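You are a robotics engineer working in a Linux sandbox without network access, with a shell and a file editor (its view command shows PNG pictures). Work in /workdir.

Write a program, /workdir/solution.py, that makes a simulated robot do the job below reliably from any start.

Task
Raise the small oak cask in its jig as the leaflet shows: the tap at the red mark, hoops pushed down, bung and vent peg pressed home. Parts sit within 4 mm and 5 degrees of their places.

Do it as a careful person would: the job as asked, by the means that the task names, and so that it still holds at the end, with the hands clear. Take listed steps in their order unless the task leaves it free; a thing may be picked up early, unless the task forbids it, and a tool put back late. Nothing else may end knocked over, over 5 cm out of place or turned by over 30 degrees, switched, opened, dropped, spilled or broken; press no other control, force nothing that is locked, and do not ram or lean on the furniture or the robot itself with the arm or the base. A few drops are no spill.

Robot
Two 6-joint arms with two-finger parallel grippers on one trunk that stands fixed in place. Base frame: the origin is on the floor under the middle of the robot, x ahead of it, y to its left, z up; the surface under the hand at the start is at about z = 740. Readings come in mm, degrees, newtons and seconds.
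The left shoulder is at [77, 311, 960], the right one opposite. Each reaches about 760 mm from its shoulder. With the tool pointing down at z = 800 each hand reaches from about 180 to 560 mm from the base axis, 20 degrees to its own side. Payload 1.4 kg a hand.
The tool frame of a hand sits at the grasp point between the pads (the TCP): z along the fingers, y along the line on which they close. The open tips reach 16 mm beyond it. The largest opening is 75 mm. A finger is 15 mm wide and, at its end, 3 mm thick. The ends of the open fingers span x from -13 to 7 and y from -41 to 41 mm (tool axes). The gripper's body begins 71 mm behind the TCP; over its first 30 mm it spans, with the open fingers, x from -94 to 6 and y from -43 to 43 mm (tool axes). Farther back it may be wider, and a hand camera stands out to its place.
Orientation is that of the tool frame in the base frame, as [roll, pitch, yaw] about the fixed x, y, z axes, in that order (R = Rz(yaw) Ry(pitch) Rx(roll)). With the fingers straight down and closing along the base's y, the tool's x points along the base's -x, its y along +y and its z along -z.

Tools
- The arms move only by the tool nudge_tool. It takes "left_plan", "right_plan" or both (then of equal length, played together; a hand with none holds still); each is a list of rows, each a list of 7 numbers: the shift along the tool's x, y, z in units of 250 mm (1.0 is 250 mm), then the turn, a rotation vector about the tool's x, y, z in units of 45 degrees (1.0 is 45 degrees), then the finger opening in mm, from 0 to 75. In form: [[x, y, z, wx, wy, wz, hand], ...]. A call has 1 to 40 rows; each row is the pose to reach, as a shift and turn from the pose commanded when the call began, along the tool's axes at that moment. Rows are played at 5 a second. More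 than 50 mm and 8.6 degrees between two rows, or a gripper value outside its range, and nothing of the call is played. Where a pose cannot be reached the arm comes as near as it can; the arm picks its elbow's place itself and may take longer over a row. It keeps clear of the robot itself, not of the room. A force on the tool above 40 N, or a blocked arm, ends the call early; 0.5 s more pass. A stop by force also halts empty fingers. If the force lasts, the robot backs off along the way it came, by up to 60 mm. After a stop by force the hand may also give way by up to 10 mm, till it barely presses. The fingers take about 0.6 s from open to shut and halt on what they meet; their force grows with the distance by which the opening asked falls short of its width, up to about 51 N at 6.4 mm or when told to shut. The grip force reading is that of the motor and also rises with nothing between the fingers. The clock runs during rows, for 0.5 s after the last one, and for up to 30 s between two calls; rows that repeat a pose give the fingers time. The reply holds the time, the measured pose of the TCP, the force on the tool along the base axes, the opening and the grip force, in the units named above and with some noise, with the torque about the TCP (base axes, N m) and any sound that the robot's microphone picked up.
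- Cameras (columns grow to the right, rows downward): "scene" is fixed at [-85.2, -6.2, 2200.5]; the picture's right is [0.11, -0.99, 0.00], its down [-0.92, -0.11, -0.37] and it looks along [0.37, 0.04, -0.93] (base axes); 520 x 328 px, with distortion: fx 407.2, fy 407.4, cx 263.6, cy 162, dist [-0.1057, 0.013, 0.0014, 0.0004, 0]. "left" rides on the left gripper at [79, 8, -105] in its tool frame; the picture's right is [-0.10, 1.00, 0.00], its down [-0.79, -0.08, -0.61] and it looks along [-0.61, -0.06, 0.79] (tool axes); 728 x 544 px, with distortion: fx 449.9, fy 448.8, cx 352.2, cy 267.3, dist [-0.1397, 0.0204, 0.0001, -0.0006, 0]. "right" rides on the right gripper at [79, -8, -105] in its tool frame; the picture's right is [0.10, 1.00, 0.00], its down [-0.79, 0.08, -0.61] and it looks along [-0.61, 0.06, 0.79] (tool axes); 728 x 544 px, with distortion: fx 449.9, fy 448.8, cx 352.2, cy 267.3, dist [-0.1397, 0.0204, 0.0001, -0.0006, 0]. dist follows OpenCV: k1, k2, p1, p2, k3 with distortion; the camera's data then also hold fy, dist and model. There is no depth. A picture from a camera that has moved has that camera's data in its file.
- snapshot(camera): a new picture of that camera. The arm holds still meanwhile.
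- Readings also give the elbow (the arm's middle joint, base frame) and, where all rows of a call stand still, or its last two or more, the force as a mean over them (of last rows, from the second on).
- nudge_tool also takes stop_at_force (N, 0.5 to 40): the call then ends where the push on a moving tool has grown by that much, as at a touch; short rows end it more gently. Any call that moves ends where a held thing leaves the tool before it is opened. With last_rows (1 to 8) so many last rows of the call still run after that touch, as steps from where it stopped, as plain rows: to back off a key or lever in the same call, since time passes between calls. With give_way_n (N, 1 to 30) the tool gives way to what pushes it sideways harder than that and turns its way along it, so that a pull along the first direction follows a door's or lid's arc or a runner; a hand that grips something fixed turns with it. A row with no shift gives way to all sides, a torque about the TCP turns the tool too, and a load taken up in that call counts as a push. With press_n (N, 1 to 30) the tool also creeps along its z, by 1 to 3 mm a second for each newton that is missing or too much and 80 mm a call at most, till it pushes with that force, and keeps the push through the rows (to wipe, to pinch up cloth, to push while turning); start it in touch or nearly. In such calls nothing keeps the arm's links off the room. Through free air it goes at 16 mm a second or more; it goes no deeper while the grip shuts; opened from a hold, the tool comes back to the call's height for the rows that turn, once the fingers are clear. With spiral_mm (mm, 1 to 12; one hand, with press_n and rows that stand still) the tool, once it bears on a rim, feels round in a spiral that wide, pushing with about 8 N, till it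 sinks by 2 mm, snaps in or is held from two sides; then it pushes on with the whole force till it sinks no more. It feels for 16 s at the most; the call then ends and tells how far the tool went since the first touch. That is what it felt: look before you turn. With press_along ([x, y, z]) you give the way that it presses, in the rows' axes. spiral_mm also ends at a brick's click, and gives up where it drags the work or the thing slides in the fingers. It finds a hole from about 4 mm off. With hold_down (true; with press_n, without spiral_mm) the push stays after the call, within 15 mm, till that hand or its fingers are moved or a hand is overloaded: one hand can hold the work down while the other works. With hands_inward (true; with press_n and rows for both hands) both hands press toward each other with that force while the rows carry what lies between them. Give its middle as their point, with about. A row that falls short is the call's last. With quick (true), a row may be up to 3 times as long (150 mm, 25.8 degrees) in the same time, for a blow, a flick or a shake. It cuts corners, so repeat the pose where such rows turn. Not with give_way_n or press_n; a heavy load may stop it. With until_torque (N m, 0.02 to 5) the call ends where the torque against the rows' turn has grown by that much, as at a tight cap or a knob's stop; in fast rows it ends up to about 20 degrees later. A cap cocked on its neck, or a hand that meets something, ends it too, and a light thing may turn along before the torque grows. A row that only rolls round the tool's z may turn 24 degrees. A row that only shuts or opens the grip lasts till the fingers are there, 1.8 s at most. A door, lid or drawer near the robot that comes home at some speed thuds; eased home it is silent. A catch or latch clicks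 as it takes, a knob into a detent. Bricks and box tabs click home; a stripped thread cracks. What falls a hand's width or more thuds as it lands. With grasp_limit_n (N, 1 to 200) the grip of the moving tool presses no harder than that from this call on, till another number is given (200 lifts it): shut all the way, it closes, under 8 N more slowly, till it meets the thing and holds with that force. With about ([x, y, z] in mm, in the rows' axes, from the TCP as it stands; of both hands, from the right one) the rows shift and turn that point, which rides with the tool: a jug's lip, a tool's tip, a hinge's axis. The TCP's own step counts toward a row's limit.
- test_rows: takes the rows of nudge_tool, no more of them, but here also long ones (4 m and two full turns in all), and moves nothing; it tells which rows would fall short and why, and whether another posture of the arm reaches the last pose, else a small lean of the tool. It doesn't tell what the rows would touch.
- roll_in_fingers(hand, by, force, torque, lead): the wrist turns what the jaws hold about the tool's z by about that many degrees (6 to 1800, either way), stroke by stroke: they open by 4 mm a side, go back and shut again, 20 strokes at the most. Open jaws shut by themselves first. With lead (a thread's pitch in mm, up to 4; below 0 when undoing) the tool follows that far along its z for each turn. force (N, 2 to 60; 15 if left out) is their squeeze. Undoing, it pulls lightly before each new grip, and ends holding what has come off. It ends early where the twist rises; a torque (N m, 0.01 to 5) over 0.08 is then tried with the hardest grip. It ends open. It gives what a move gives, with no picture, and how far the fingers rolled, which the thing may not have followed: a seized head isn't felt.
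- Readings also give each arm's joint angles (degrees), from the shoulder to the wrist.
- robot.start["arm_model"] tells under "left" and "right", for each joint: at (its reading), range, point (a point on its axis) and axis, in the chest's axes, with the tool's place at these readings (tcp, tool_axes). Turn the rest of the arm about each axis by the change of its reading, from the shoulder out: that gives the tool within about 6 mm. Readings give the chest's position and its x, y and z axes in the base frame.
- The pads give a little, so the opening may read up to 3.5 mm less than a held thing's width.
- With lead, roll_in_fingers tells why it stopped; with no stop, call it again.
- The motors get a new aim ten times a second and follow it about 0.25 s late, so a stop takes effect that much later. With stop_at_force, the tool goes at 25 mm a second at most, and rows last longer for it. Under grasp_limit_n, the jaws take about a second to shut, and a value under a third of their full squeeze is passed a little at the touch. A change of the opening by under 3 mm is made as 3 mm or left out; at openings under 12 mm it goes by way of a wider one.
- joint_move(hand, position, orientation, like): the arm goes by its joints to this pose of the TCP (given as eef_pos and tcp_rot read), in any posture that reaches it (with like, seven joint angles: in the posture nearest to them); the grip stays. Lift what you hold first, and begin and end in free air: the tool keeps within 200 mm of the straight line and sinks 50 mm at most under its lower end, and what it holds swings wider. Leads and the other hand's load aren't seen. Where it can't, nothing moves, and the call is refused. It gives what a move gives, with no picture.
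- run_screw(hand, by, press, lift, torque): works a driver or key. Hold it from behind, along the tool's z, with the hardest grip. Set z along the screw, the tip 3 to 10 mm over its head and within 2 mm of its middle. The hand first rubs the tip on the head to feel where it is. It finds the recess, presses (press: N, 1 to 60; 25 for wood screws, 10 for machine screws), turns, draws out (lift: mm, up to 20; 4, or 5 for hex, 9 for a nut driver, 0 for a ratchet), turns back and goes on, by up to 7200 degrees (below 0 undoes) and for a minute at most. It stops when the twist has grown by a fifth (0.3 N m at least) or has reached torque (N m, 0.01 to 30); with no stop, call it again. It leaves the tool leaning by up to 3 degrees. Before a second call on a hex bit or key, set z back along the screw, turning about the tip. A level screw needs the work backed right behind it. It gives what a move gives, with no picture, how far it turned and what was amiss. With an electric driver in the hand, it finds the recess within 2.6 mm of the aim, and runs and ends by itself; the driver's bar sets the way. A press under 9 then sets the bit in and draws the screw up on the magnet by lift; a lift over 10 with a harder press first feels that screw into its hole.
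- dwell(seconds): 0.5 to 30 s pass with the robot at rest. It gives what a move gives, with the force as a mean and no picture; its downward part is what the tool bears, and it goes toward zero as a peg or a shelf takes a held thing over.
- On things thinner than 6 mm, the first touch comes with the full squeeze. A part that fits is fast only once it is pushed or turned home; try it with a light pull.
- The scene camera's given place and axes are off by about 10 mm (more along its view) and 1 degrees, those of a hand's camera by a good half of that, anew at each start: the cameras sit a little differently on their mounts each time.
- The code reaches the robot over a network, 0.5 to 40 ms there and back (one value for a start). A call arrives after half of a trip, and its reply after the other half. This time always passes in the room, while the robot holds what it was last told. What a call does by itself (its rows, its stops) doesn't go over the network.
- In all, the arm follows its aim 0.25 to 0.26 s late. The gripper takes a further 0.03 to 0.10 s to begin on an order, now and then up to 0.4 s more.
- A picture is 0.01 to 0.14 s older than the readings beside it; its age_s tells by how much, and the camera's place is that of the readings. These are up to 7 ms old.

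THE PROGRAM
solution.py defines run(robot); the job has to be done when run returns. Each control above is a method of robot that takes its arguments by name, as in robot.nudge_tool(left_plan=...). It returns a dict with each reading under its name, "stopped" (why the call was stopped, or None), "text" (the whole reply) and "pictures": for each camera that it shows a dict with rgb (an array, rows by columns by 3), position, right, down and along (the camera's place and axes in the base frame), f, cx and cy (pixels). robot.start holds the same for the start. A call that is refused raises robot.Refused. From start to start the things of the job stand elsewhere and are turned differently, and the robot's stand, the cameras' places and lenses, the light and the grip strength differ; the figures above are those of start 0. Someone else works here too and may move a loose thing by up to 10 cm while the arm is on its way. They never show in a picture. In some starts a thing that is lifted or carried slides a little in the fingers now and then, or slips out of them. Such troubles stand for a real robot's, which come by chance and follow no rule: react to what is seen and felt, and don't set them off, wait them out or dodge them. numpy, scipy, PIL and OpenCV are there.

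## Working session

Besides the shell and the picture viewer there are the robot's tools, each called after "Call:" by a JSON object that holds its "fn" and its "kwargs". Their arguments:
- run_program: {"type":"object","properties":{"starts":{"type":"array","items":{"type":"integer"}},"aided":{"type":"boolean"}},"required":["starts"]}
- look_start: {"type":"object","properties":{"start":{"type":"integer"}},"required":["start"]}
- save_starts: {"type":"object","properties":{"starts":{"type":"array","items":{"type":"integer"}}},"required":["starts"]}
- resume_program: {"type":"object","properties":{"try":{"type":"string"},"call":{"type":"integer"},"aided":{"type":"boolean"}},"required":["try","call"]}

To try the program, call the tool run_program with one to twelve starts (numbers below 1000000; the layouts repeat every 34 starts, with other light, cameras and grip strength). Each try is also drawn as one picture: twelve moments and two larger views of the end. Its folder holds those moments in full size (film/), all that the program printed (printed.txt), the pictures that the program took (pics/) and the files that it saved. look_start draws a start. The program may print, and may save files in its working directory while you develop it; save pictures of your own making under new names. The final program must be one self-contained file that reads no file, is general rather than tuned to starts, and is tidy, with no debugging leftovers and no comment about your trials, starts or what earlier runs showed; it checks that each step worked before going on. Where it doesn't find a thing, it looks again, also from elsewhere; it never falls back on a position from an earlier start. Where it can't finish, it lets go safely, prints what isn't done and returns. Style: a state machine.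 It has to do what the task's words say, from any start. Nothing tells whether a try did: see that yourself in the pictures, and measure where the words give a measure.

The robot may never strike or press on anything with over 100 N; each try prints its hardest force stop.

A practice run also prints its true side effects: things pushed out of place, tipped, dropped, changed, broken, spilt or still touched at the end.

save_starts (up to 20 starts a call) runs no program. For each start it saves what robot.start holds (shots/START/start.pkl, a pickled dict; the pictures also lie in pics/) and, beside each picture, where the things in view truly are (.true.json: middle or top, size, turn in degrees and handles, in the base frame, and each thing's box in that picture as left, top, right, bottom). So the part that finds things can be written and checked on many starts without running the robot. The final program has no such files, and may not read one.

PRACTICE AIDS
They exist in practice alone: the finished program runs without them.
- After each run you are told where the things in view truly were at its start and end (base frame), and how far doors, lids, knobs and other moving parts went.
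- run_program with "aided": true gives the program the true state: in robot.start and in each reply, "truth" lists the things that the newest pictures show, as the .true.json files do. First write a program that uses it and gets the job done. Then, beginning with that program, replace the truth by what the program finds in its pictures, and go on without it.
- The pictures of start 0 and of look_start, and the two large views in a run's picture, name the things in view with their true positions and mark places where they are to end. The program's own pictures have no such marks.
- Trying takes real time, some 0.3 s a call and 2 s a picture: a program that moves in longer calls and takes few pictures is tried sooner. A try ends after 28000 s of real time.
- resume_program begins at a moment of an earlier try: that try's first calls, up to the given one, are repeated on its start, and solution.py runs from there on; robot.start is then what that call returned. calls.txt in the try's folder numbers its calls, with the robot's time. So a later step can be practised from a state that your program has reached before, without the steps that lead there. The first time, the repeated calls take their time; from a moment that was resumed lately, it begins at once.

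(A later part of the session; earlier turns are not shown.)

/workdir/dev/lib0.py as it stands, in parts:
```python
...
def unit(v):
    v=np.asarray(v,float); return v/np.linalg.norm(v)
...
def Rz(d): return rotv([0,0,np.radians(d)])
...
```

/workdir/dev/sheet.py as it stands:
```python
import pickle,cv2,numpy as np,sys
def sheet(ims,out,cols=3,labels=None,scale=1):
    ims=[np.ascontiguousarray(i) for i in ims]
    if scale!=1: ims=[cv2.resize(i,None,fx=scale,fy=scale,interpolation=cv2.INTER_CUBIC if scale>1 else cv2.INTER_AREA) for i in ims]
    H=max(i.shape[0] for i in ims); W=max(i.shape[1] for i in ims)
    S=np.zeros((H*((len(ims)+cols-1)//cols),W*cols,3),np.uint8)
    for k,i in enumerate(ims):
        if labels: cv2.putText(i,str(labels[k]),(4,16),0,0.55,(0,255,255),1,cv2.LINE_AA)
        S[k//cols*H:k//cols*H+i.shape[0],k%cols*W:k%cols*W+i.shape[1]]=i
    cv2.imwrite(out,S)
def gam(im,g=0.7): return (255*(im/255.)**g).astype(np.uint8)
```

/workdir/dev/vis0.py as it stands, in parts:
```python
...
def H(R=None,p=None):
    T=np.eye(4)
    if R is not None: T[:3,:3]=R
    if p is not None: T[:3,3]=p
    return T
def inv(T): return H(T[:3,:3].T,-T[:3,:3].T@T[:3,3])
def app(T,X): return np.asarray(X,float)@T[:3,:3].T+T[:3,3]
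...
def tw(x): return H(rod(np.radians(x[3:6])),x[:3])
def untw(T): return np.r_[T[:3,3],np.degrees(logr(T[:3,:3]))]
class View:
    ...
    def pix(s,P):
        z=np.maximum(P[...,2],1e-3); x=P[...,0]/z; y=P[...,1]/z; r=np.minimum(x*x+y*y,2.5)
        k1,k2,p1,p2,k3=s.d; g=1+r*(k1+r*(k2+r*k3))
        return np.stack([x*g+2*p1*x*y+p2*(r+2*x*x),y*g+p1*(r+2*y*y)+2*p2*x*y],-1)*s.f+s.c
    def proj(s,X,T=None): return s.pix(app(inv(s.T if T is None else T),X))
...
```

View /workdir/pics/a.png

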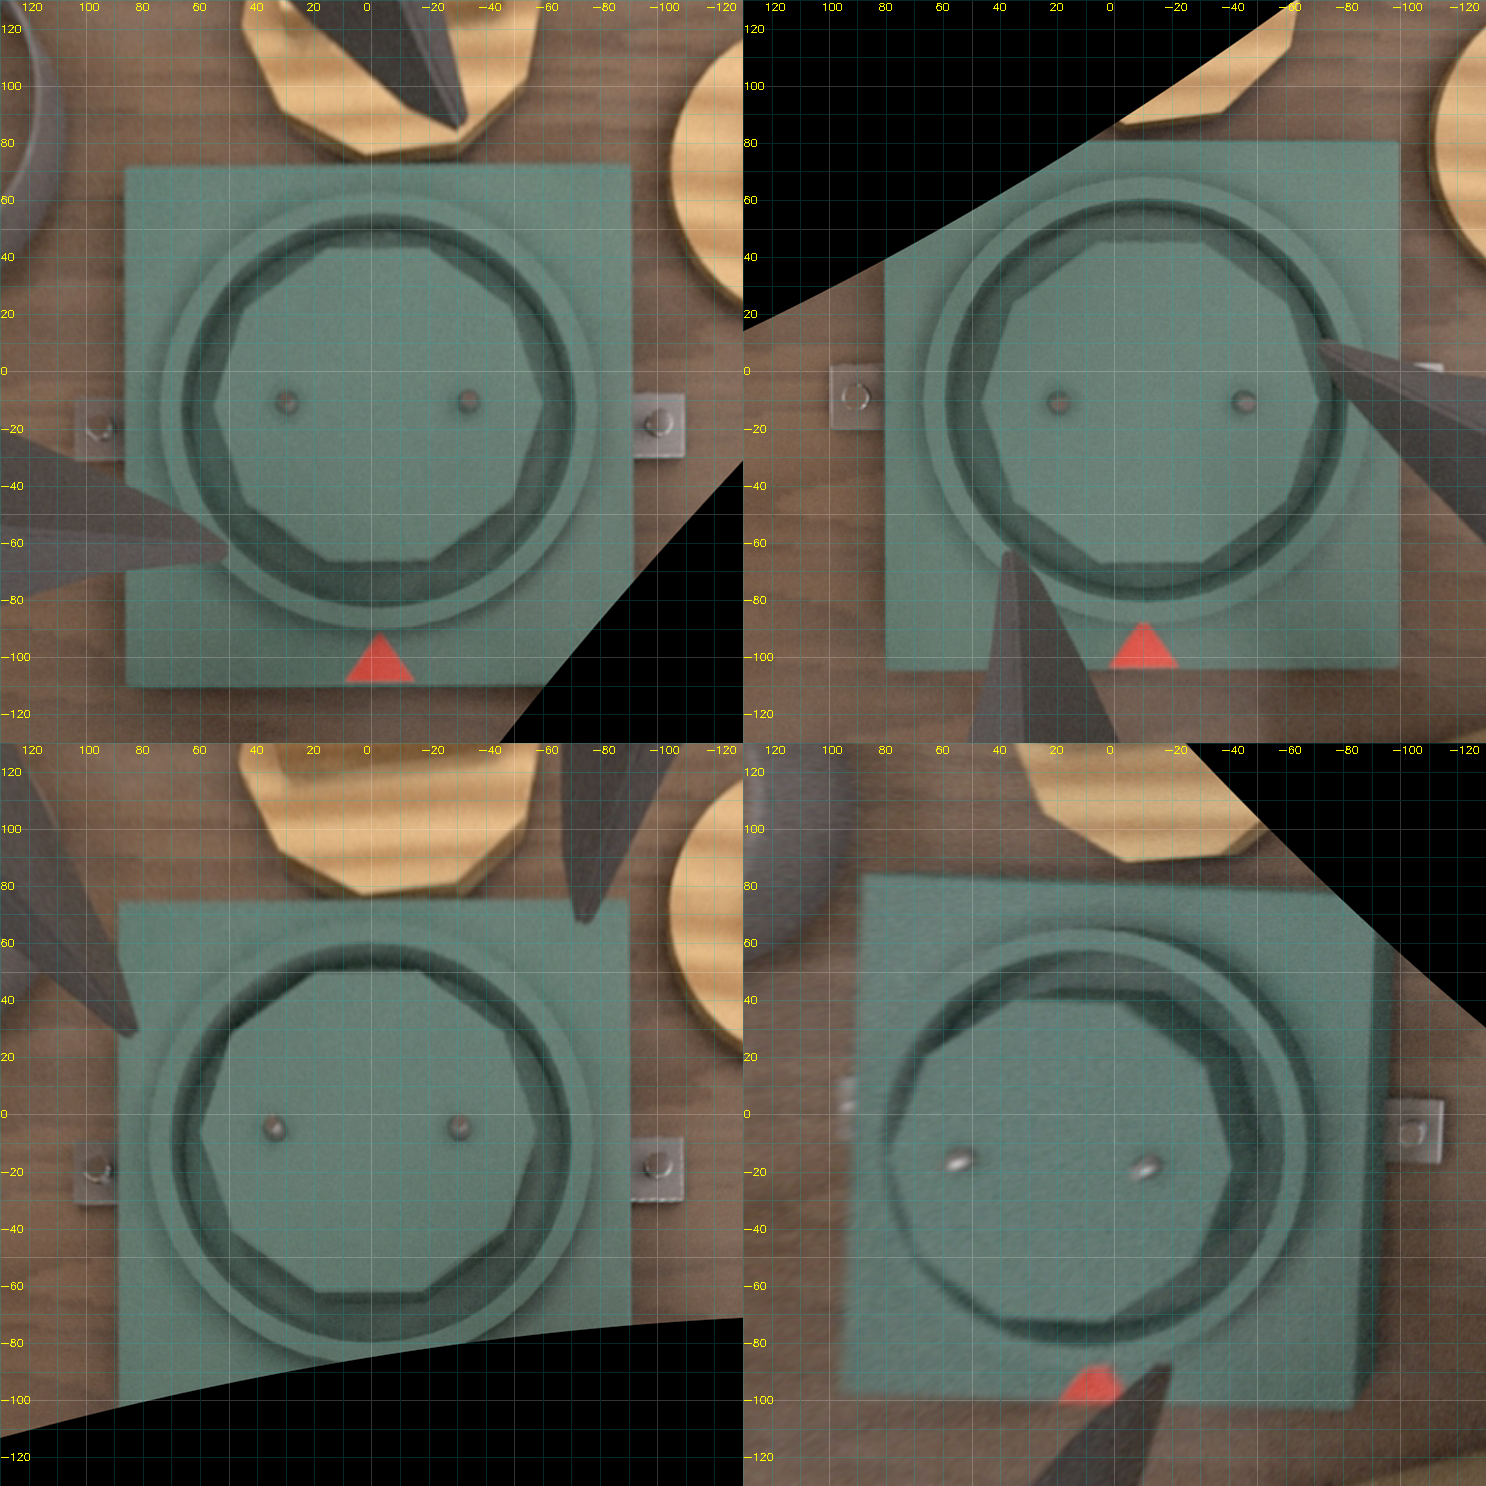

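```bash
cd /workdir; cat > dev/edge0.py <<'EOF'
from vis0 import *
LUM=(1/3,1/3,1/3); GREEN=(-1,1,0); RED=(1,-1,0); WOOD=(1,0,0); OAK=(1,0,-1); IRON=(-1,0,1); ANY=(0,0,0); DARK=(-1/3,-1/3,-1/3)
def ring(r,z,n,phase=0.):
    a=np.radians(phase)+np.arange(n)*2*np.pi/n
    return np.c_[r*np.cos(a),r*np.sin(a),np.full(n,float(z))]
class Shape:
    def __init__(s): s.X=np.zeros((0,3)); s.D=s.X; s.I=s.X; s.W=s.X; s.tag=[]; s.solids=[]; s.cyl=[]; s.nos=False
    def add(s,X,D,I,w,tag):
        X=np.atleast_2d(X); b=lambda v:np.broadcast_to(np.asarray(v,float),X.shape)
        s.X=np.r_[s.X,X]; s.D=np.r_[s.D,b(D)]; s.I=np.r_[s.I,b(I)]; s.W=np.r_[s.W,b(w)]; s.tag=s.tag+[tag]*len(X)
    def line(s,a,b,n,inside,w,tag,m=2.):
        a=np.asarray(a,float); b=np.asarray(b,float); L=np.linalg.norm(b-a); u=np.linspace(m,L-m,n)[:,None] if n>1 else np.array([[L/2]])
        s.add(a+(b-a)/L*u,(b-a)/L,inside,w,tag)
    def poly(s,P,n,w,tag,m=2.,down=0.):
        P=np.asarray(P,float); c=P.mean(0)
        for a,b in zip(P,np.roll(P,-1,0)): s.line(a,b,n,unit(c-(a+b)/2)+[0,0,-down],w,tag,m)
    def circle(s,r,z,n,inward,w,tag,up=0.,c=(0,0,0)):
        U=ring(1,0,n,1.); s.add(U*r+[0,0,z]+c,np.cross([0,0,1],U),-U*inward+[0,0,up],w,tag)
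    def prism(s,P,z0,z1):
        P=np.asarray(P,float)[:,:2]; c=P.mean(0); pl=[[0,0,1,-z1],[0,0,-1,z0]]
        for a,b in zip(P,np.roll(P,-1,0)):
            n=unit([b[1]-a[1],a[0]-b[0]]); n=n if n@(a-c)>0 else -n
            pl.append([*n,0,-n@a])
        s.solids.append(np.array(pl+[pl[0]]*(12-len(pl)),float))
    def hull(s,P):
        from scipy.spatial import ConvexHull
        E=np.unique(ConvexHull(P).equations.round(5),axis=0)
        assert len(E)<=12,len(E)
        s.solids.append(np.r_[E,E[:1].repeat(12-len(E),0)])
    def tube(s,r0,r1,z0,z1,n=30):
        A=ring(r0,0,n); B=ring(r1,0,n)
        for k in range(n): s.prism([A[k-1],A[k],B[k],B[k-1]],z0,z1)
def blocked(solids,eye,X,slack=0.45):
    if not len(solids): return np.zeros(len(X),bool)
    S=np.asarray(solids); a=S[:,:,:3]@eye+S[:,:,3]+slack; b=S[:,:,:3]@(X-eye).T
    with np.errstate(all='ignore'): t=-a[:,:,None]/b
    t0=np.where(b<0,t,0).max(1); t1=np.where(b>=0,t,1).min(1)
    return (np.maximum(t0,0)<np.minimum(t1,1)).any(0)
def rect(x0,x1,y0,y1,z): return np.array([[x0,y0,z],[x1,y0,z],[x1,y1,z],[x0,y1,z]],float)
def profile(view,u,n,W,L):
    s=np.arange(-L-1,L+2); t=np.c_[-n[:,1],n[:,0]]; k=np.array([-2,-1,0,1,2.])*1.2
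    G=(u[:,None,None]+n[:,None,None]*s[None,:,None,None]+t[:,None,None]*k[None,None,:,None]).astype(np.float32)
    P=cv2.remap(view.img,G[...,0].reshape(len(u),-1),G[...,1].reshape(len(u),-1),cv2.INTER_LINEAR,borderMode=cv2.BORDER_REPLICATE).reshape(len(u),len(s),len(k),3).mean(2)
    from scipy.ndimage import uniform_filter1d
    M=uniform_filter1d(P,7,axis=1,mode='nearest')[:,1:-1]+12
    d=(P[:,2:]-P[:,:-2])
    g=d/M
    anyp=~W.any(1)
    r=np.where(anyp[:,None],np.sqrt((g**2).mean(2)),np.maximum((g*W[:,None]).sum(2),0))
    return r,d,M
def peaks(r,d,M,W,L,thr=0.035,K=4):
    N=len(r); pk=np.zeros_like(r); c=r[:,1:-1]
    pk[:,1:-1]=np.where((c>=r[:,:-2])&(c>r[:,2:])&(c>thr),c,0)
    j=np.argsort(-pk,1)[:,:K]; i=np.arange(N)[:,None]; st=pk[i,j]; j=np.clip(j,2,r.shape[1]-3)
    ref=d[i,j]; y=np.stack([(d[i,j+o]*ref).sum(2) for o in range(-2,3)],-1)
    o=np.argmax(y[...,1:4],-1)+1; tk=lambda k:np.take_along_axis(y,(o+k)[...,None],-1)[...,0]
    den=tk(-1)-2*tk(0)+tk(1); sub=np.clip(0.5*(tk(-1)-tk(1))/np.where(den<0,den,-1e9),-0.7,0.7)
    return j+o-2+sub-L,st
def visible(view,Tc,shape,To,others,mask,border=5):
    Tco=inv(Tc)@To; Pc=app(Tco,shape.X); u=view.pix(Pc)
    h,w=view.img.shape[:2]
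    ok=(Pc[:,2]>30)&(u[:,0]>border)&(u[:,0]<w-1-border)&(u[:,1]>border)&(u[:,1]<h-1-border)&(np.hypot(Pc[:,0],Pc[:,1])<1.25*Pc[:,2])
    i=np.flatnonzero(ok)
    if mask is not None: i=i[~mask[u[i,1].round().astype(int),u[i,0].round().astype(int)]]
    for sh,T in others:
        if len(i):
            Ti=inv(T); i=i[~blocked(sh.solids,app(Ti,Tc[:3,3]),app(Ti@To,shape.X[i]))]
    t=view.pix(app(Tco,shape.X[i]+shape.D[i]))-u[i]; tl=np.linalg.norm(t,axis=1)
    n=np.c_[-t[:,1],t[:,0]]/np.maximum(tl,1e-9)[:,None]
    n*=np.sign(((view.pix(app(Tco,shape.X[i]+shape.I[i]))-u[i])*n).sum(1)+1e-12)[:,None]
    good=tl>0.25*view.f[0]/Pc[i,2]
    return i[good],u[i][good],n[good]
def fmask(h,grow=10):
    P={'left':[[(238,236),(50,470),(130,544),(256,544),(249,262)],[(491,214),(485,240),(515,470),(385,480),(385,535),(165,535),(165,544),(728,544),(728,465),(668,370),(545,272)]]}
    P['right']=[[(228,207),(205,440),(328,440),(328,495),(560,495),(560,544),(0,544),(10,435),(65,345),(175,265)],[(465,227),(455,255),(452,500),(560,544),(640,440)]]
    m=np.zeros((544,728),np.uint8)
    for p in P[h]: cv2.fillPoly(m,[np.array(p)],1)
    return cv2.dilate(m,cv2.getStructuringElement(cv2.MORPH_ELLIPSE,(2*grow+1,)*2))>0
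def draw(view,Tc,items,mask,scale=1,g=0.7):
    im=(255*(view.rgb[:,:,::-1]/255.)**g).astype(np.uint8); im=cv2.resize(im,None,fx=scale,fy=scale,interpolation=cv2.INTER_CUBIC)
    for sh,T in items:
        i,u,n=visible(view,Tc,sh,T,items,mask)
        for p in u: cv2.circle(im,tuple((((p+0.5)*scale-0.5)*16).round().astype(int)),int(12*max(1,scale/2)),(255,0,255),-1,cv2.LINE_AA,4)
    return im
EOF
cat > dev/shapes0.py <<'EOF'
from edge0 import *
G=dict(jx0=-96.,jx1=88.,jy=88.,jz=14.,ri=66.,ro=74.,rz=24.,dr=55.5,dz=22.,mx0=-95.,mx1=-78.,my=12.,mz=14.5,
       hr=65.,ht=2.,hh=20.,cr=70.,ct=2.,ch=16.,br=55.,bz=8.,bl=42.,bw=7.,bh=22.,er=55.5,ez=8.,eb=18.,eh=21.,ei=10.,
       kl=120.,kx0=-22.,kx1=22.,kz=22.,sR=62.3,sB=7.,st=7.,sa=17.7,sh=150.,tl=42.,tw=19.,tz=18.,ur=15.,uh=34.,uo=-18.,ui=4.,po=24.,pr=5.,ph=40.)
def jig(g):
    s=Shape(); P=rect(g['jx0'],g['jx1'],-g['jy'],g['jy'],g['jz'])
    s.poly(P,22,GREEN,'plate',4); s.poly(P*[1,1,0],14,GREEN,'platefoot',4,-1); s.prism(P,0,g['jz'])
    s.circle(g['ri'],g['rz'],60,-1,LUM,'ringin'); s.circle(g['ro'],g['rz'],60,1,LUM,'ringout'); s.tube(g['ri'],g['ro'],g['jz'],g['rz'])
    P=ring(g['dr'],g['dz'],10,18); s.poly(P,6,LUM,'deca',3); s.prism(P,0,g['dz'])
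    s.poly([[g['mx0'],-g['my'],g['mz']],[g['mx0'],g['my'],g['mz']],[g['mx1'],0,g['mz']]],5,RED,'mark',3)
    return s
def hoop(g,k='h'):
    s=Shape(); r,t,h=g[k+'r'],g[k+'t'],g[k+'h']; w=IRON if k=='h' else RED
    s.circle(r,h,60,1,w,'top_out'); s.circle(r-t,h,60,-1,w,'top_in'); s.circle(r,0,40,0,w,'foot_out',1); s.circle(r-t,0,40,0,w,'foot_in',1); s.tube(r-t,r,0,h)
    return s
def bottom(g):
    s=Shape(); P=ring(g['br'],g['bz'],10,0); s.poly(P,6,WOOD,'top',3); s.prism(P,0,g['bz']); s.poly(P*[1,1,0],4,WOOD,'foot',3,-1)
    P=rect(-g['bl'],g['bl'],-g['bw'],g['bw'],g['bh']); s.prism(P,0,g['bh'])
    for k,n in enumerate((12,3,12,3)): s.line(P[k],P[(k+1)%4],n,-unit((P[k]+P[(k+1)%4])*[1,1,0]),WOOD,'bar',3)
    return s
def head(g):
    s=Shape(); s.circle(g['er'],g['ez'],60,1,WOOD,'top'); s.prism(ring(g['er'],0,10),0,g['ez'])
    s.circle(g['eb'],g['eh'],24,1,WOOD,'boss'); s.circle(g['ei'],g['eh'],16,-1,WOOD,'hole'); s.prism(ring(g['eb'],0,10),0,g['eh'])
    return s
def rack(g):
    s=Shape(); P=rect(-g['kl'],g['kl'],g['kx0'],g['kx1'],g['kz']); s.prism(P,0,g['kz'])
    for k,n in enumerate((30,6,30,6)):
        I=-unit((P[k]+P[(k+1)%4])*[1,1,0]); s.line(P[k],P[(k+1)%4],n,I,LUM,'top',3); s.line(P[k]*[1,1,0],P[(k+1)%4]*[1,1,0],n,[0,0,1],LUM,'foot',3)
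    return s
def tray(g):
    s=Shape(); P=rect(-g['tl'],g['tl'],-g['tw'],g['tw'],g['tz']); s.prism(P,0,g['tz'])
    for k,n in enumerate((14,7,14,7)):
        I=-unit((P[k]+P[(k+1)%4])*[1,1,0]); s.line(P[k],P[(k+1)%4],n,I,LUM,'top',3); s.line(P[k]*[1,1,0],P[(k+1)%4]*[1,1,0],n,[0,0,1],LUM,'foot',3)
    return s
EOF
cat > dev/ba1.py <<'EOF'
import sys; sys.path.insert(0,'dev')
from shapes0 import *
from sheet import sheet
from scipy.ndimage import gaussian_filter1d
np.set_printoptions(precision=2,suppress=True,linewidth=200)
L=pickle.load(open('runs/006_start0/log.pkl','rb'))[:55]
V=[View(r['pic']) for r in L]; MASK={h:fmask(h) for h in ('left','right')}
OBJ={'jig':(jig,[492,93,0]),'hoop1':(hoop,[601,271,0]),'hoop2':(hoop,[625,475,0]),'copper':(lambda g:hoop(g,'c'),[702,-276,0]),'bottom':(bottom,[641,84,-83]),'head':(head,[581,-72,0]),
     'rackL':(rack,[416+3,404-1,-110]),'rackR':(rack,[347+3,-106+1,-73]),'tray':(tray,[505+18*np.cos(np.radians(-31)),-397+18*np.sin(np.radians(-31)),-31])}
def To(x): return H(Rz(x[2]),[x[0],x[1],740])
def collect(v,Tc,items,mask,Lp):
    out=[]
    for k,(sh,T) in enumerate(items):
        i,u,n=visible(v,Tc,sh,T,items,mask)
        if len(i)<5: continue
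        r,d,M=profile(v,u,n,sh.W[i],Lp); off,st=peaks(r,d,M,sh.W[i],Lp)
        out.append((k,i,u,n,off,st,r))
    return out
def mix(res,st,sig):
    w=np.minimum(st/0.12,1)*np.exp(-0.5*(res/sig)**2); return w/(w.sum(1,keepdims=True)+0.15)
def fitcam(v,Tc,items,mask,coarse=True):
    T0=v.T
    if coarse:
        C=collect(v,Tc,items,mask,45)
        if not C: return Tc,0
        X=np.concatenate([app(items[c[0]][1],items[c[0]][0].X[c[1]]) for c in C]); u,n,r=[np.concatenate([c[j] for c in C]) for j in (2,3,6)]
        r=gaussian_filter1d(np.minimum(r,0.2),2.5,axis=1); best=(-1,)
        for rz in np.arange(-4,4.1,1.):
          for dz in (-8,0,8):
            b=((v.proj(X,Tc@tw([0,0,dz,0,0,rz]))-u)*n).sum(1)
            jx=((v.proj(X,Tc@tw([0,0,0,1,0,0]))-u)*n).sum(1); jy=((v.proj(X,Tc@tw([0,0,0,0,1,0]))-u)*n).sum(1)
            gx,gy=[a.ravel() for a in np.meshgrid(np.arange(-5,5,.3),np.arange(-5,5,.3))]
            o=np.clip((b+gx[:,None]*jx+gy[:,None]*jy).round().astype(int)+45,0,90)
            sc=r[np.arange(len(u)),o].sum(1); k=sc.argmax()
            if sc[k]>best[0]: best=(sc[k],[0,0,dz,gx[k],gy[k],rz])
        Tc=Tc@tw(best[1])
    for Lp,sigs in ((14,(6,5,4,3)),(8,(3,2,1.5,1.2))):
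        C=collect(v,Tc,items,mask,Lp)
        if not C: return Tc,0
        X=np.concatenate([app(items[c[0]][1],items[c[0]][0].X[c[1]]) for c in C]); u,n,off,st=[np.concatenate([c[j] for c in C]) for j in (2,3,4,5)]
        for sig in sigs:
          for it in range(2):
            f=lambda T:((v.proj(X,T)-u)*n).sum(1); f0=f(Tc)
            J=np.stack([(f(Tc@tw(e*1e-2))-f0)*100 for e in np.eye(6)],1)
            res=off-f0[:,None]; w=mix(res,st,sig); P=np.diag(1/np.array([12,12,12,3,3,3.])**2)
            A=(J.T*w.sum(1))@J/sig**2/3+P; b=J.T@(w*res).sum(1)/sig**2/3-P@untw(inv(T0)@Tc)
            Tc=Tc@tw(np.linalg.solve(A,b))
    return Tc,w.sum()/len(w)
if __name__=='__main__':
    items=[(f(G),To(x)) for f,x in OBJ.values()]; TC=[]
    for k,(v,r) in enumerate(zip(V,L)):
        Tc,q=fitcam(v,v.T,items,MASK[r['cam']]); TC.append(Tc); print(k,r['cam'],r['name'],untw(inv(v.T)@Tc),round(q,2))
    pickle.dump(TC,open('dev/tc1.pkl','wb'))
    idx=[3,6,10,15,20,23,28,37,44]
    sheet([draw(V[i],TC[i],items,MASK[L[i]['cam']])[:400,100:630] for i in idx],'pics/a.png',3,idx)
EOF
time python3 dev/ba1.py
```

```text
0 right home [ 13.01 -13.12  -3.14   0.06   1.97  -1.19] 0.54
1 left jig [ -5.08 -11.82   6.28  -1.1    0.21   0.19] 0.5
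2 left jig [-6.79 -7.23  6.83 -1.1   0.41  0.9 ] 0.53
3 left jig [ 5.24  3.45  6.9   0.69 -1.5   0.28] 0.6
4 left jig [-6.42 -8.32  7.37 -1.    0.19  0.84] 0.53
5 left jig [ 2.   -6.39  4.78 -0.77 -1.11  0.09] 0.53
6 left jig [-6.7  -9.13  4.5  -0.78  0.2   0.68] 0.53
7 left jig [ 1.8   2.    7.94  0.43 -1.05  0.14] 0.58
8 left jig [-14.35 -11.91   6.98  -1.62   1.58   1.37] 0.59
9 left jig [-3.32 -7.79  4.13 -1.27 -0.19  0.63] 0.53
10 left jig [-1.75 -2.22  3.82  0.04 -0.45  0.16] 0.54
11 left jig [-0.38 -0.69  5.51  0.43 -0.47  0.47] 0.5
12 left jig [-1.14 -1.23  5.19  0.16 -0.46  0.37] 0.53
13 left jig [ 3.7   0.42  6.05  0.22 -0.95 -0.09] 0.51
14 left jig [ 5.85 -9.88  5.3  -1.37 -1.51 -0.03] 0.56
15 left bottom [-7.65 -6.14  7.38 -1.16  0.19  0.45] 0.67
16 left bottom [-0.24 -1.16  5.41  0.51 -0.59 -0.04] 0.58
17 left bottom [ 1.49 -0.88  5.03  0.3  -0.45 -0.24] 0.57
18 left bottom [ -4.96 -10.37   5.49  -1.26  -0.25   0.16] 0.56
19 left hoop [-6.55  0.8   2.83  0.67  1.13  0.46] 0.77
20 left hoop [ 3.55  3.65  4.89  0.77 -1.42 -0.51] 0.66
21 left hoop [-10.66   0.33   4.6    0.56   1.21   0.17] 0.7
22 left rackL [  3.38 -10.85  10.6   -1.72  -0.15   0.73] 0.49
23 left rackL [-3.58 -5.82  2.86 -1.19  0.01 -0.22] 0.54
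24 left rackL [-0.14  2.77  4.62 -1.49 -1.08  0.6 ] 0.21
25 left rackL [ 9.41 18.02 -4.74  1.69 -1.25  2.  ] 0.38
26 left rackL [ -1.54 -14.35   0.26  -0.28   0.32  -2.57] 0.45
27 left home [-16.76  -9.92   9.17  -1.38   0.21   0.04] 0.37
28 right jig [-6.48 -9.32 -0.7  -1.13  2.49 -0.18] 0.48
29 right jig [-1.08 -2.62  3.34 -0.54  0.55 -3.01] 0.44
30 right jig [-5.73 -5.86 -2.61 -0.74  2.68 -0.14] 0.42
31 right jig [-8.35 -9.31 -0.29 -1.02  2.77 -0.12] 0.48
32 right jig [ -3.05 -11.9    3.36  -1.4    2.67  -3.01] 0.51
33 right jig [  5.14 -10.16   1.14  -1.85  -0.64  -3.21] 0.57
34 right jig [  3.14 -10.09   3.5   -1.99  -0.37  -3.3 ] 0.55
35 right jig [ -8.76 -13.19   3.63  -1.34   3.82  -1.32] 0.54
36 right head [-10.12   0.08   0.66   0.56   4.19  -2.2 ] 0.65
37 right head [-8.72 -4.77  0.68 -1.26  3.65 -1.67] 0.6
38 right head [-2.9   1.37  0.01  0.73  0.52 -4.09] 0.63
39 right head [-1.3  -2.8  -1.33  0.05  0.13 -3.67] 0.68
40 right copper [-1.36 -6.38 -7.96 -0.37  0.34 -3.36] 0.53
41 right copper [-6.56  1.05 -0.   -0.87  3.37 -1.23] 0.62
42 right copper [ 6.49  0.11 -6.76  0.45 -2.61 -2.65] 0.54
43 right bung [-7.33 -6.45 20.35  1.44 -0.41 -2.56] 0.75
44 right bung [-7.39  1.67 -3.3   1.37  2.54 -2.32] 0.56
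45 right bung [ 6.12 -3.98  4.45  0.55  1.83 -1.41] 0.49
46 right bung [ -5.66 -11.96  18.56   0.7    0.32  -3.26] 0.79
47 right bung [-2.21 -4.48 14.06  2.87  0.45 -3.38] 0.77
48 right tap [ 4.71  8.39  7.03  0.11  0.96 -3.04] 0.5
49 right tap [ -1.4  -27.07  10.63  -2.78   1.52  -2.47] 0.51
50 right tap [10.49 -9.93  0.1  -1.73 -0.13 -3.72] 0.5
51 right tap [-15.33   7.88   7.63   2.11   2.76  -0.82] 0.5
52 right tap [-16.4  -16.74 -27.52  -1.6    5.61  -2.17] 0.38
53 right tap [14.66 -2.27  2.7  -0.5  -0.62 -3.25] 0.49
54 right home [ 12.09 -12.22  -2.16   0.34   2.07  -0.99] 0.55
real	0m9.644s
user	0m8.791s
sys	0m0.506s
```

View /workdir/pics/a.png

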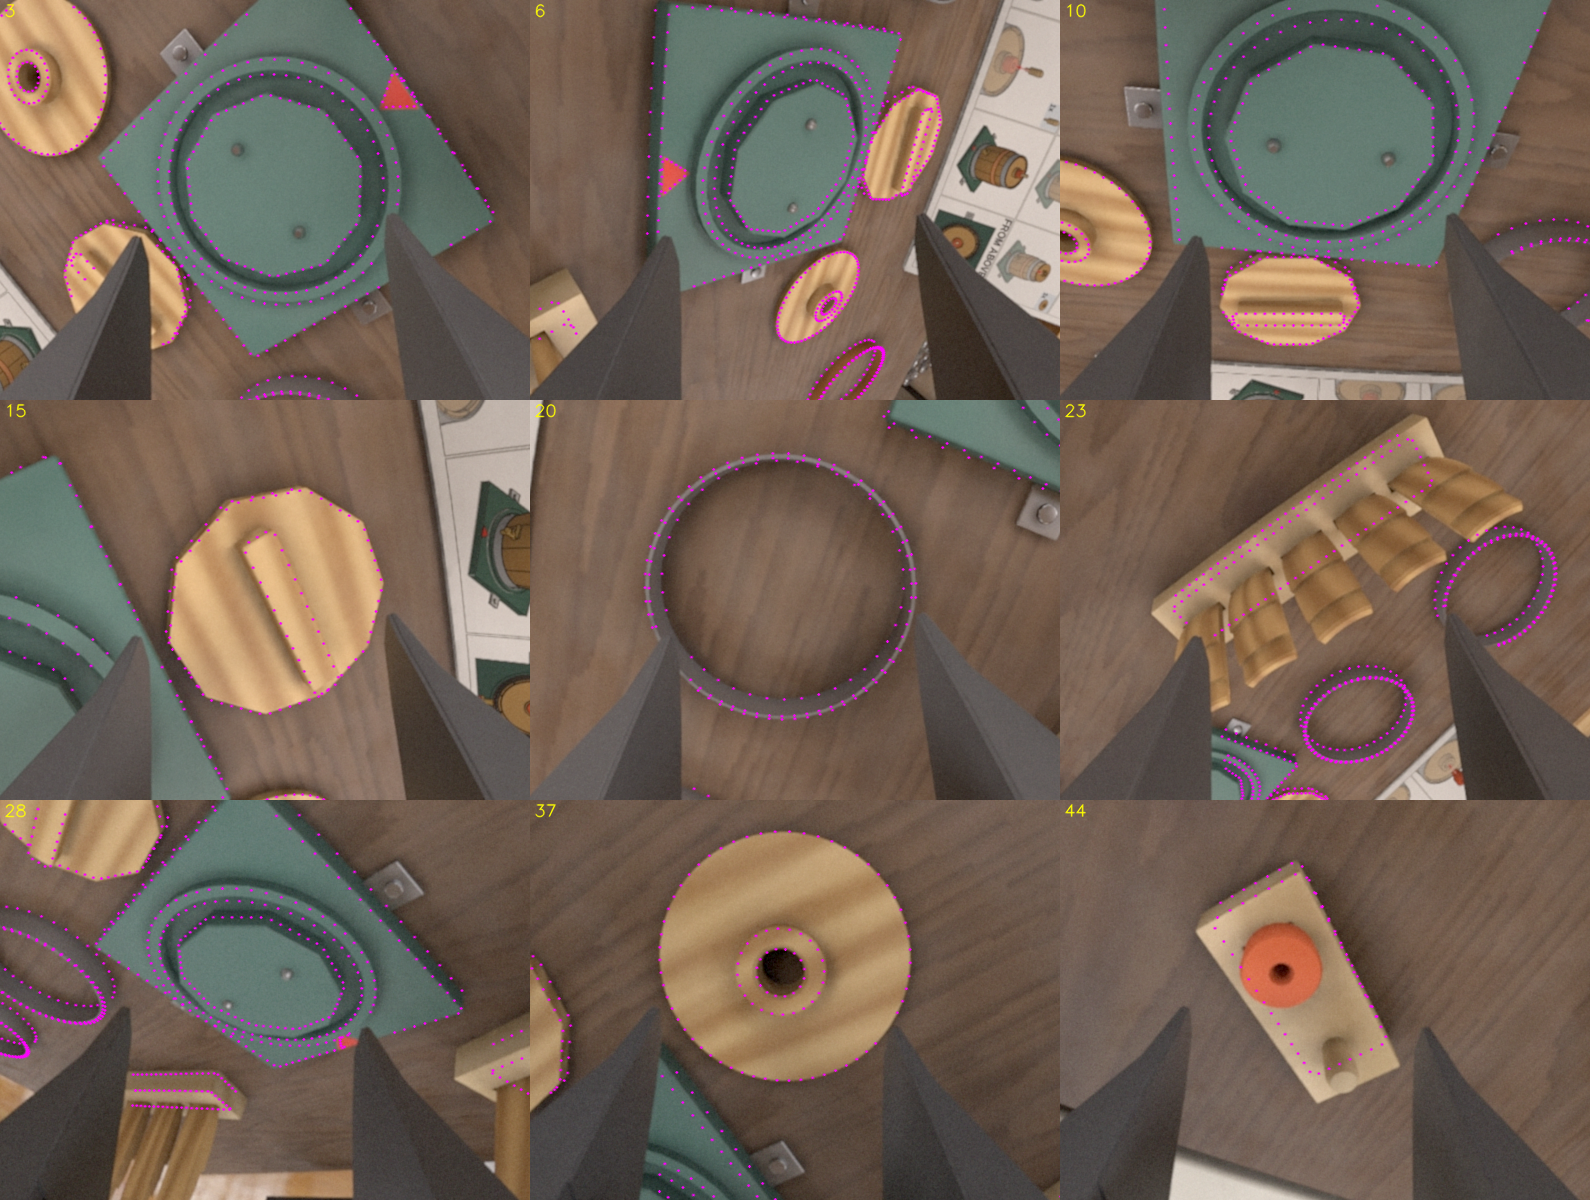

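```bash
cd /workdir; cat > dev/ba2.py <<'EOF'
from ba1 import *
import json
def run_ba(V,L,TC,OBJ,G,free,prior,rounds,use=None,masks=None):
    names=list(OBJ); X0={n:np.array(OBJ[n][1],float) for n in names}; XO={n:X0[n].copy() for n in names}; G0=dict(G)
    use=list(range(len(V))) if use is None else use
    for Lp,sig in rounds:
        items=[(OBJ[n][0](G),To(XO[n])) for n in names]
        dsh={}
        for p in free:
            g=dict(G); g[p]+=0.01
            for k,n in enumerate(names):
                d=(OBJ[n][0](g).X-items[k][0].X)*100
                if np.abs(d).max()>1e-6: dsh[p,k]=d
        ng=len(free)+3*len(names); N=ng+6*len(V); A=np.zeros((N,N)); b=np.zeros(N); stat={}
        for vi in range(len(V)):
            v=V[vi]; Tc=TC[vi]; c0=ng+6*vi
            P=np.diag(1/np.array([12,12,12,3,3,3.])**2); A[c0:c0+6,c0:c0+6]+=P; b[c0:c0+6]-=P@untw(inv(v.T)@Tc)
            if vi not in use: continue
            for k,i,u,n,off,st,r in collect(v,Tc,items,MASK[L[vi]['cam']] if masks is None else masks[vi],Lp):
                sh,T=items[k]; f=lambda X,T1,T2:((v.proj(app(T1,X),T2)-u)*n).sum(1)*100
                cols=[];J=[]
                for j,p in enumerate(free):
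                    if (p,k) in dsh: cols.append(j); J.append(f(sh.X[i]+dsh[p,k][i]*0.01,T,Tc))
                for j in range(3): cols.append(len(free)+3*k+j); J.append(f(sh.X[i],To(XO[names[k]]+np.eye(3)[j]*0.01),Tc))
                for j in range(6): cols.append(c0+j); J.append(f(sh.X[i],T,Tc@tw(np.eye(6)[j]*0.01)))
                J=np.stack(J,1); w=mix(off,st,sig)
                A[np.ix_(cols,cols)]+=(J.T*w.sum(1))@J/max(sig/2,0.7)**2/3; b[cols]+=J.T@(w*off).sum(1)/max(sig/2,0.7)**2/3
                for t,ww,oo in zip(np.array(sh.tag)[i],w,off): stat.setdefault((names[k],t),[]).append((ww.sum(),(ww*oo).sum(),(ww*oo*oo).sum()))
        for j,p in enumerate(free): A[j,j]+=1/25; b[j]-=(G[p]-G0[p])/25
        for k,n in enumerate(names):
            for j in range(3):
                c=len(free)+3*k+j; s=prior[n][j]; A[c,c]+=1/s**2; b[c]-=(XO[n][j]-X0[n][j])/s**2
        d=np.linalg.solve(A,b)*(1.5 if sig>1.3 else 1)
        for j,p in enumerate(free): G[p]+=d[j]
        for k,n in enumerate(names): XO[n]+=d[len(free)+3*k:][:3]
        for vi in range(len(V)): TC[vi]=TC[vi]@tw(d[ng+6*vi:][:6])
    C=np.linalg.inv(A); sd=np.sqrt(np.diag(C))
    print(' '.join(f'{p}={G[p]:.2f}({sd[j]:.2f})' for j,p in enumerate(free)))
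    for n in names: print(n,XO[n],X0[n])
    for k,s in stat.items():
        s=np.array(s); print(k,len(s),'w %.2f mean %.2f rms %.2f'%(s[:,0].mean(),s[:,1].sum()/s[:,0].sum(),np.sqrt(s[:,2].sum()/s[:,0].sum())))
    return XO,[C[ng+6*i:ng+6*i+6,ng+6*i:ng+6*i+6] for i in range(len(V))]
if __name__=='__main__':
    G.update(kl=137.,kx0=-27.,kx1=27.,kz=24.,tl=49.,tw=21.)
    OBJ['tray']=(tray,[505+22*np.cos(np.radians(-31)),-397+22*np.sin(np.radians(-31)),-31])
    items=[(f(G),To(x)) for f,x in OBJ.values()]
    TC=[fitcam(v,v.T,items,MASK[r['cam']])[0] for v,r in zip(V,L)]
    free='jx0 jx1 jy jz ri ro rz dr dz mx0 mx1 my mz hr ht cr ct br bz bl bw er ez eb ei kl kx1 kz tl tw tz'.split()
    prior={n:(.3,.3,.5) for n in OBJ}; prior.update(jig=(10,10,5),rackL=(5,5,.4),rackR=(5,5,.4),tray=(5,5,3))
    XO,C=run_ba(V,L,TC,OBJ,G,free,prior,[(12,5)]*3+[(10,3)]*4+[(8,2)]*5+[(6,1.2)]*6)
    pickle.dump((TC,C,XO,G),open('dev/tc2.pkl','wb'))
    items=[(OBJ[n][0](G),To(XO[n])) for n in OBJ]
    idx=[3,6,22,24,25,49,52,45,47]
    sheet([draw(V[i],TC[i],items,MASK[L[i]['cam']])[:400,100:630] for i in idx],'pics/a.png',3,idx)
EOF
time python3 dev/ba2.py
```

```text
jx0=-95.06(0.08) jx1=90.04(0.08) jy=90.09(0.07) jz=14.09(0.07) ri=67.97(0.05) ro=75.22(0.05) rz=21.88(0.06) dr=55.47(0.04) dz=28.06(0.07) mx0=-93.78(0.11) mx1=-76.03(0.21) my=12.78(0.18) mz=15.31(0.16) hr=64.58(0.05) ht=2.11(0.04) cr=68.87(0.11) ct=1.24(0.07) br=55.30(0.05) bz=8.49(0.06) bl=40.03(0.10) bw=8.41(0.06) er=55.98(0.05) ez=8.49(0.06) eb=18.68(0.05) ei=10.03(0.05) kl=135.61(0.21) kx1=37.27(0.10) kz=26.32(0.09) tl=50.34(0.24) tw=22.27(0.11) tz=19.24(0.18)
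jig [489.43  89.67   0.01] [492.  93.   0.]
hoop1 [601.23 271.27  -0.  ] [601. 271.   0.]
hoop2 [624.83 475.59   0.  ] [625. 475.   0.]
copper [ 702.01 -276.07    0.  ] [ 702. -276.    0.]
bottom [641.56  84.07 -82.76] [641.  84. -83.]
head [580.39 -72.85  -0.  ] [581. -72.   0.]
rackL [ 415.13  405.84 -110.47] [ 419.  403. -110.]
rackR [ 345.23 -107.64  -73.41] [ 350. -105.  -73.]
tray [ 527.4  -413.44  -30.35] [ 523.86 -408.33  -31.  ]
('copper', np.str_('top_out')) 857 w 0.52 mean 0.10 rms 0.90
('copper', np.str_('top_in')) 858 w 0.35 mean 0.13 rms 0.86
('copper', np.str_('foot_out')) 382 w 0.80 mean 0.20 rms 0.56
('copper', np.str_('foot_in')) 429 w 0.84 mean 0.08 rms 0.67
('tray', np.str_('top')) 384 w 0.77 mean -0.12 rms 0.49
('tray', np.str_('foot')) 195 w 0.81 mean 0.21 rms 0.47
('jig', np.str_('plate')) 2174 w 0.72 mean -0.09 rms 0.48
('jig', np.str_('platefoot')) 392 w 0.76 mean 0.49 rms 0.89
('jig', np.str_('ringin')) 1638 w 0.86 mean -0.03 rms 0.33
('jig', np.str_('ringout')) 1583 w 0.68 mean -0.02 rms 0.34
('jig', np.str_('deca')) 1723 w 0.85 mean -0.03 rms 0.45
('jig', np.str_('mark')) 256 w 0.85 mean -0.07 rms 0.35
('hoop1', np.str_('top_out')) 1186 w 0.58 mean -0.14 rms 0.80
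('hoop1', np.str_('top_in')) 1194 w 0.49 mean -0.18 rms 0.53
('hoop1', np.str_('foot_out')) 389 w 0.68 mean 0.15 rms 0.67
('hoop1', np.str_('foot_in')) 421 w 0.81 mean 0.24 rms 0.57
('hoop2', np.str_('top_out')) 639 w 0.52 mean 0.07 rms 0.82
('hoop2', np.str_('top_in')) 641 w 0.31 mean -0.35 rms 0.64
('hoop2', np.str_('foot_out')) 233 w 0.57 mean 0.09 rms 0.80
('hoop2', np.str_('foot_in')) 196 w 0.72 mean 0.11 rms 0.57
('bottom', np.str_('top')) 1467 w 0.86 mean -0.16 rms 0.29
('bottom', np.str_('foot')) 437 w 0.61 mean 0.57 rms 0.96
('bottom', np.str_('bar')) 705 w 0.60 mean -0.15 rms 0.88
('head', np.str_('top')) 1275 w 0.86 mean -0.07 rms 0.35
('head', np.str_('boss')) 471 w 0.55 mean -0.05 rms 0.83
('head', np.str_('hole')) 312 w 0.85 mean -0.07 rms 0.68
('rackR', np.str_('top')) 636 w 0.62 mean -0.09 rms 0.56
('rackR', np.str_('foot')) 344 w 0.86 mean 0.17 rms 0.38
('rackL', np.str_('top')) 605 w 0.62 mean -0.12 rms 0.44
('rackL', np.str_('foot')) 277 w 0.85 mean 0.16 rms 0.28
real	0m31.120s
user	0m30.430s
sys	0m0.433s
```

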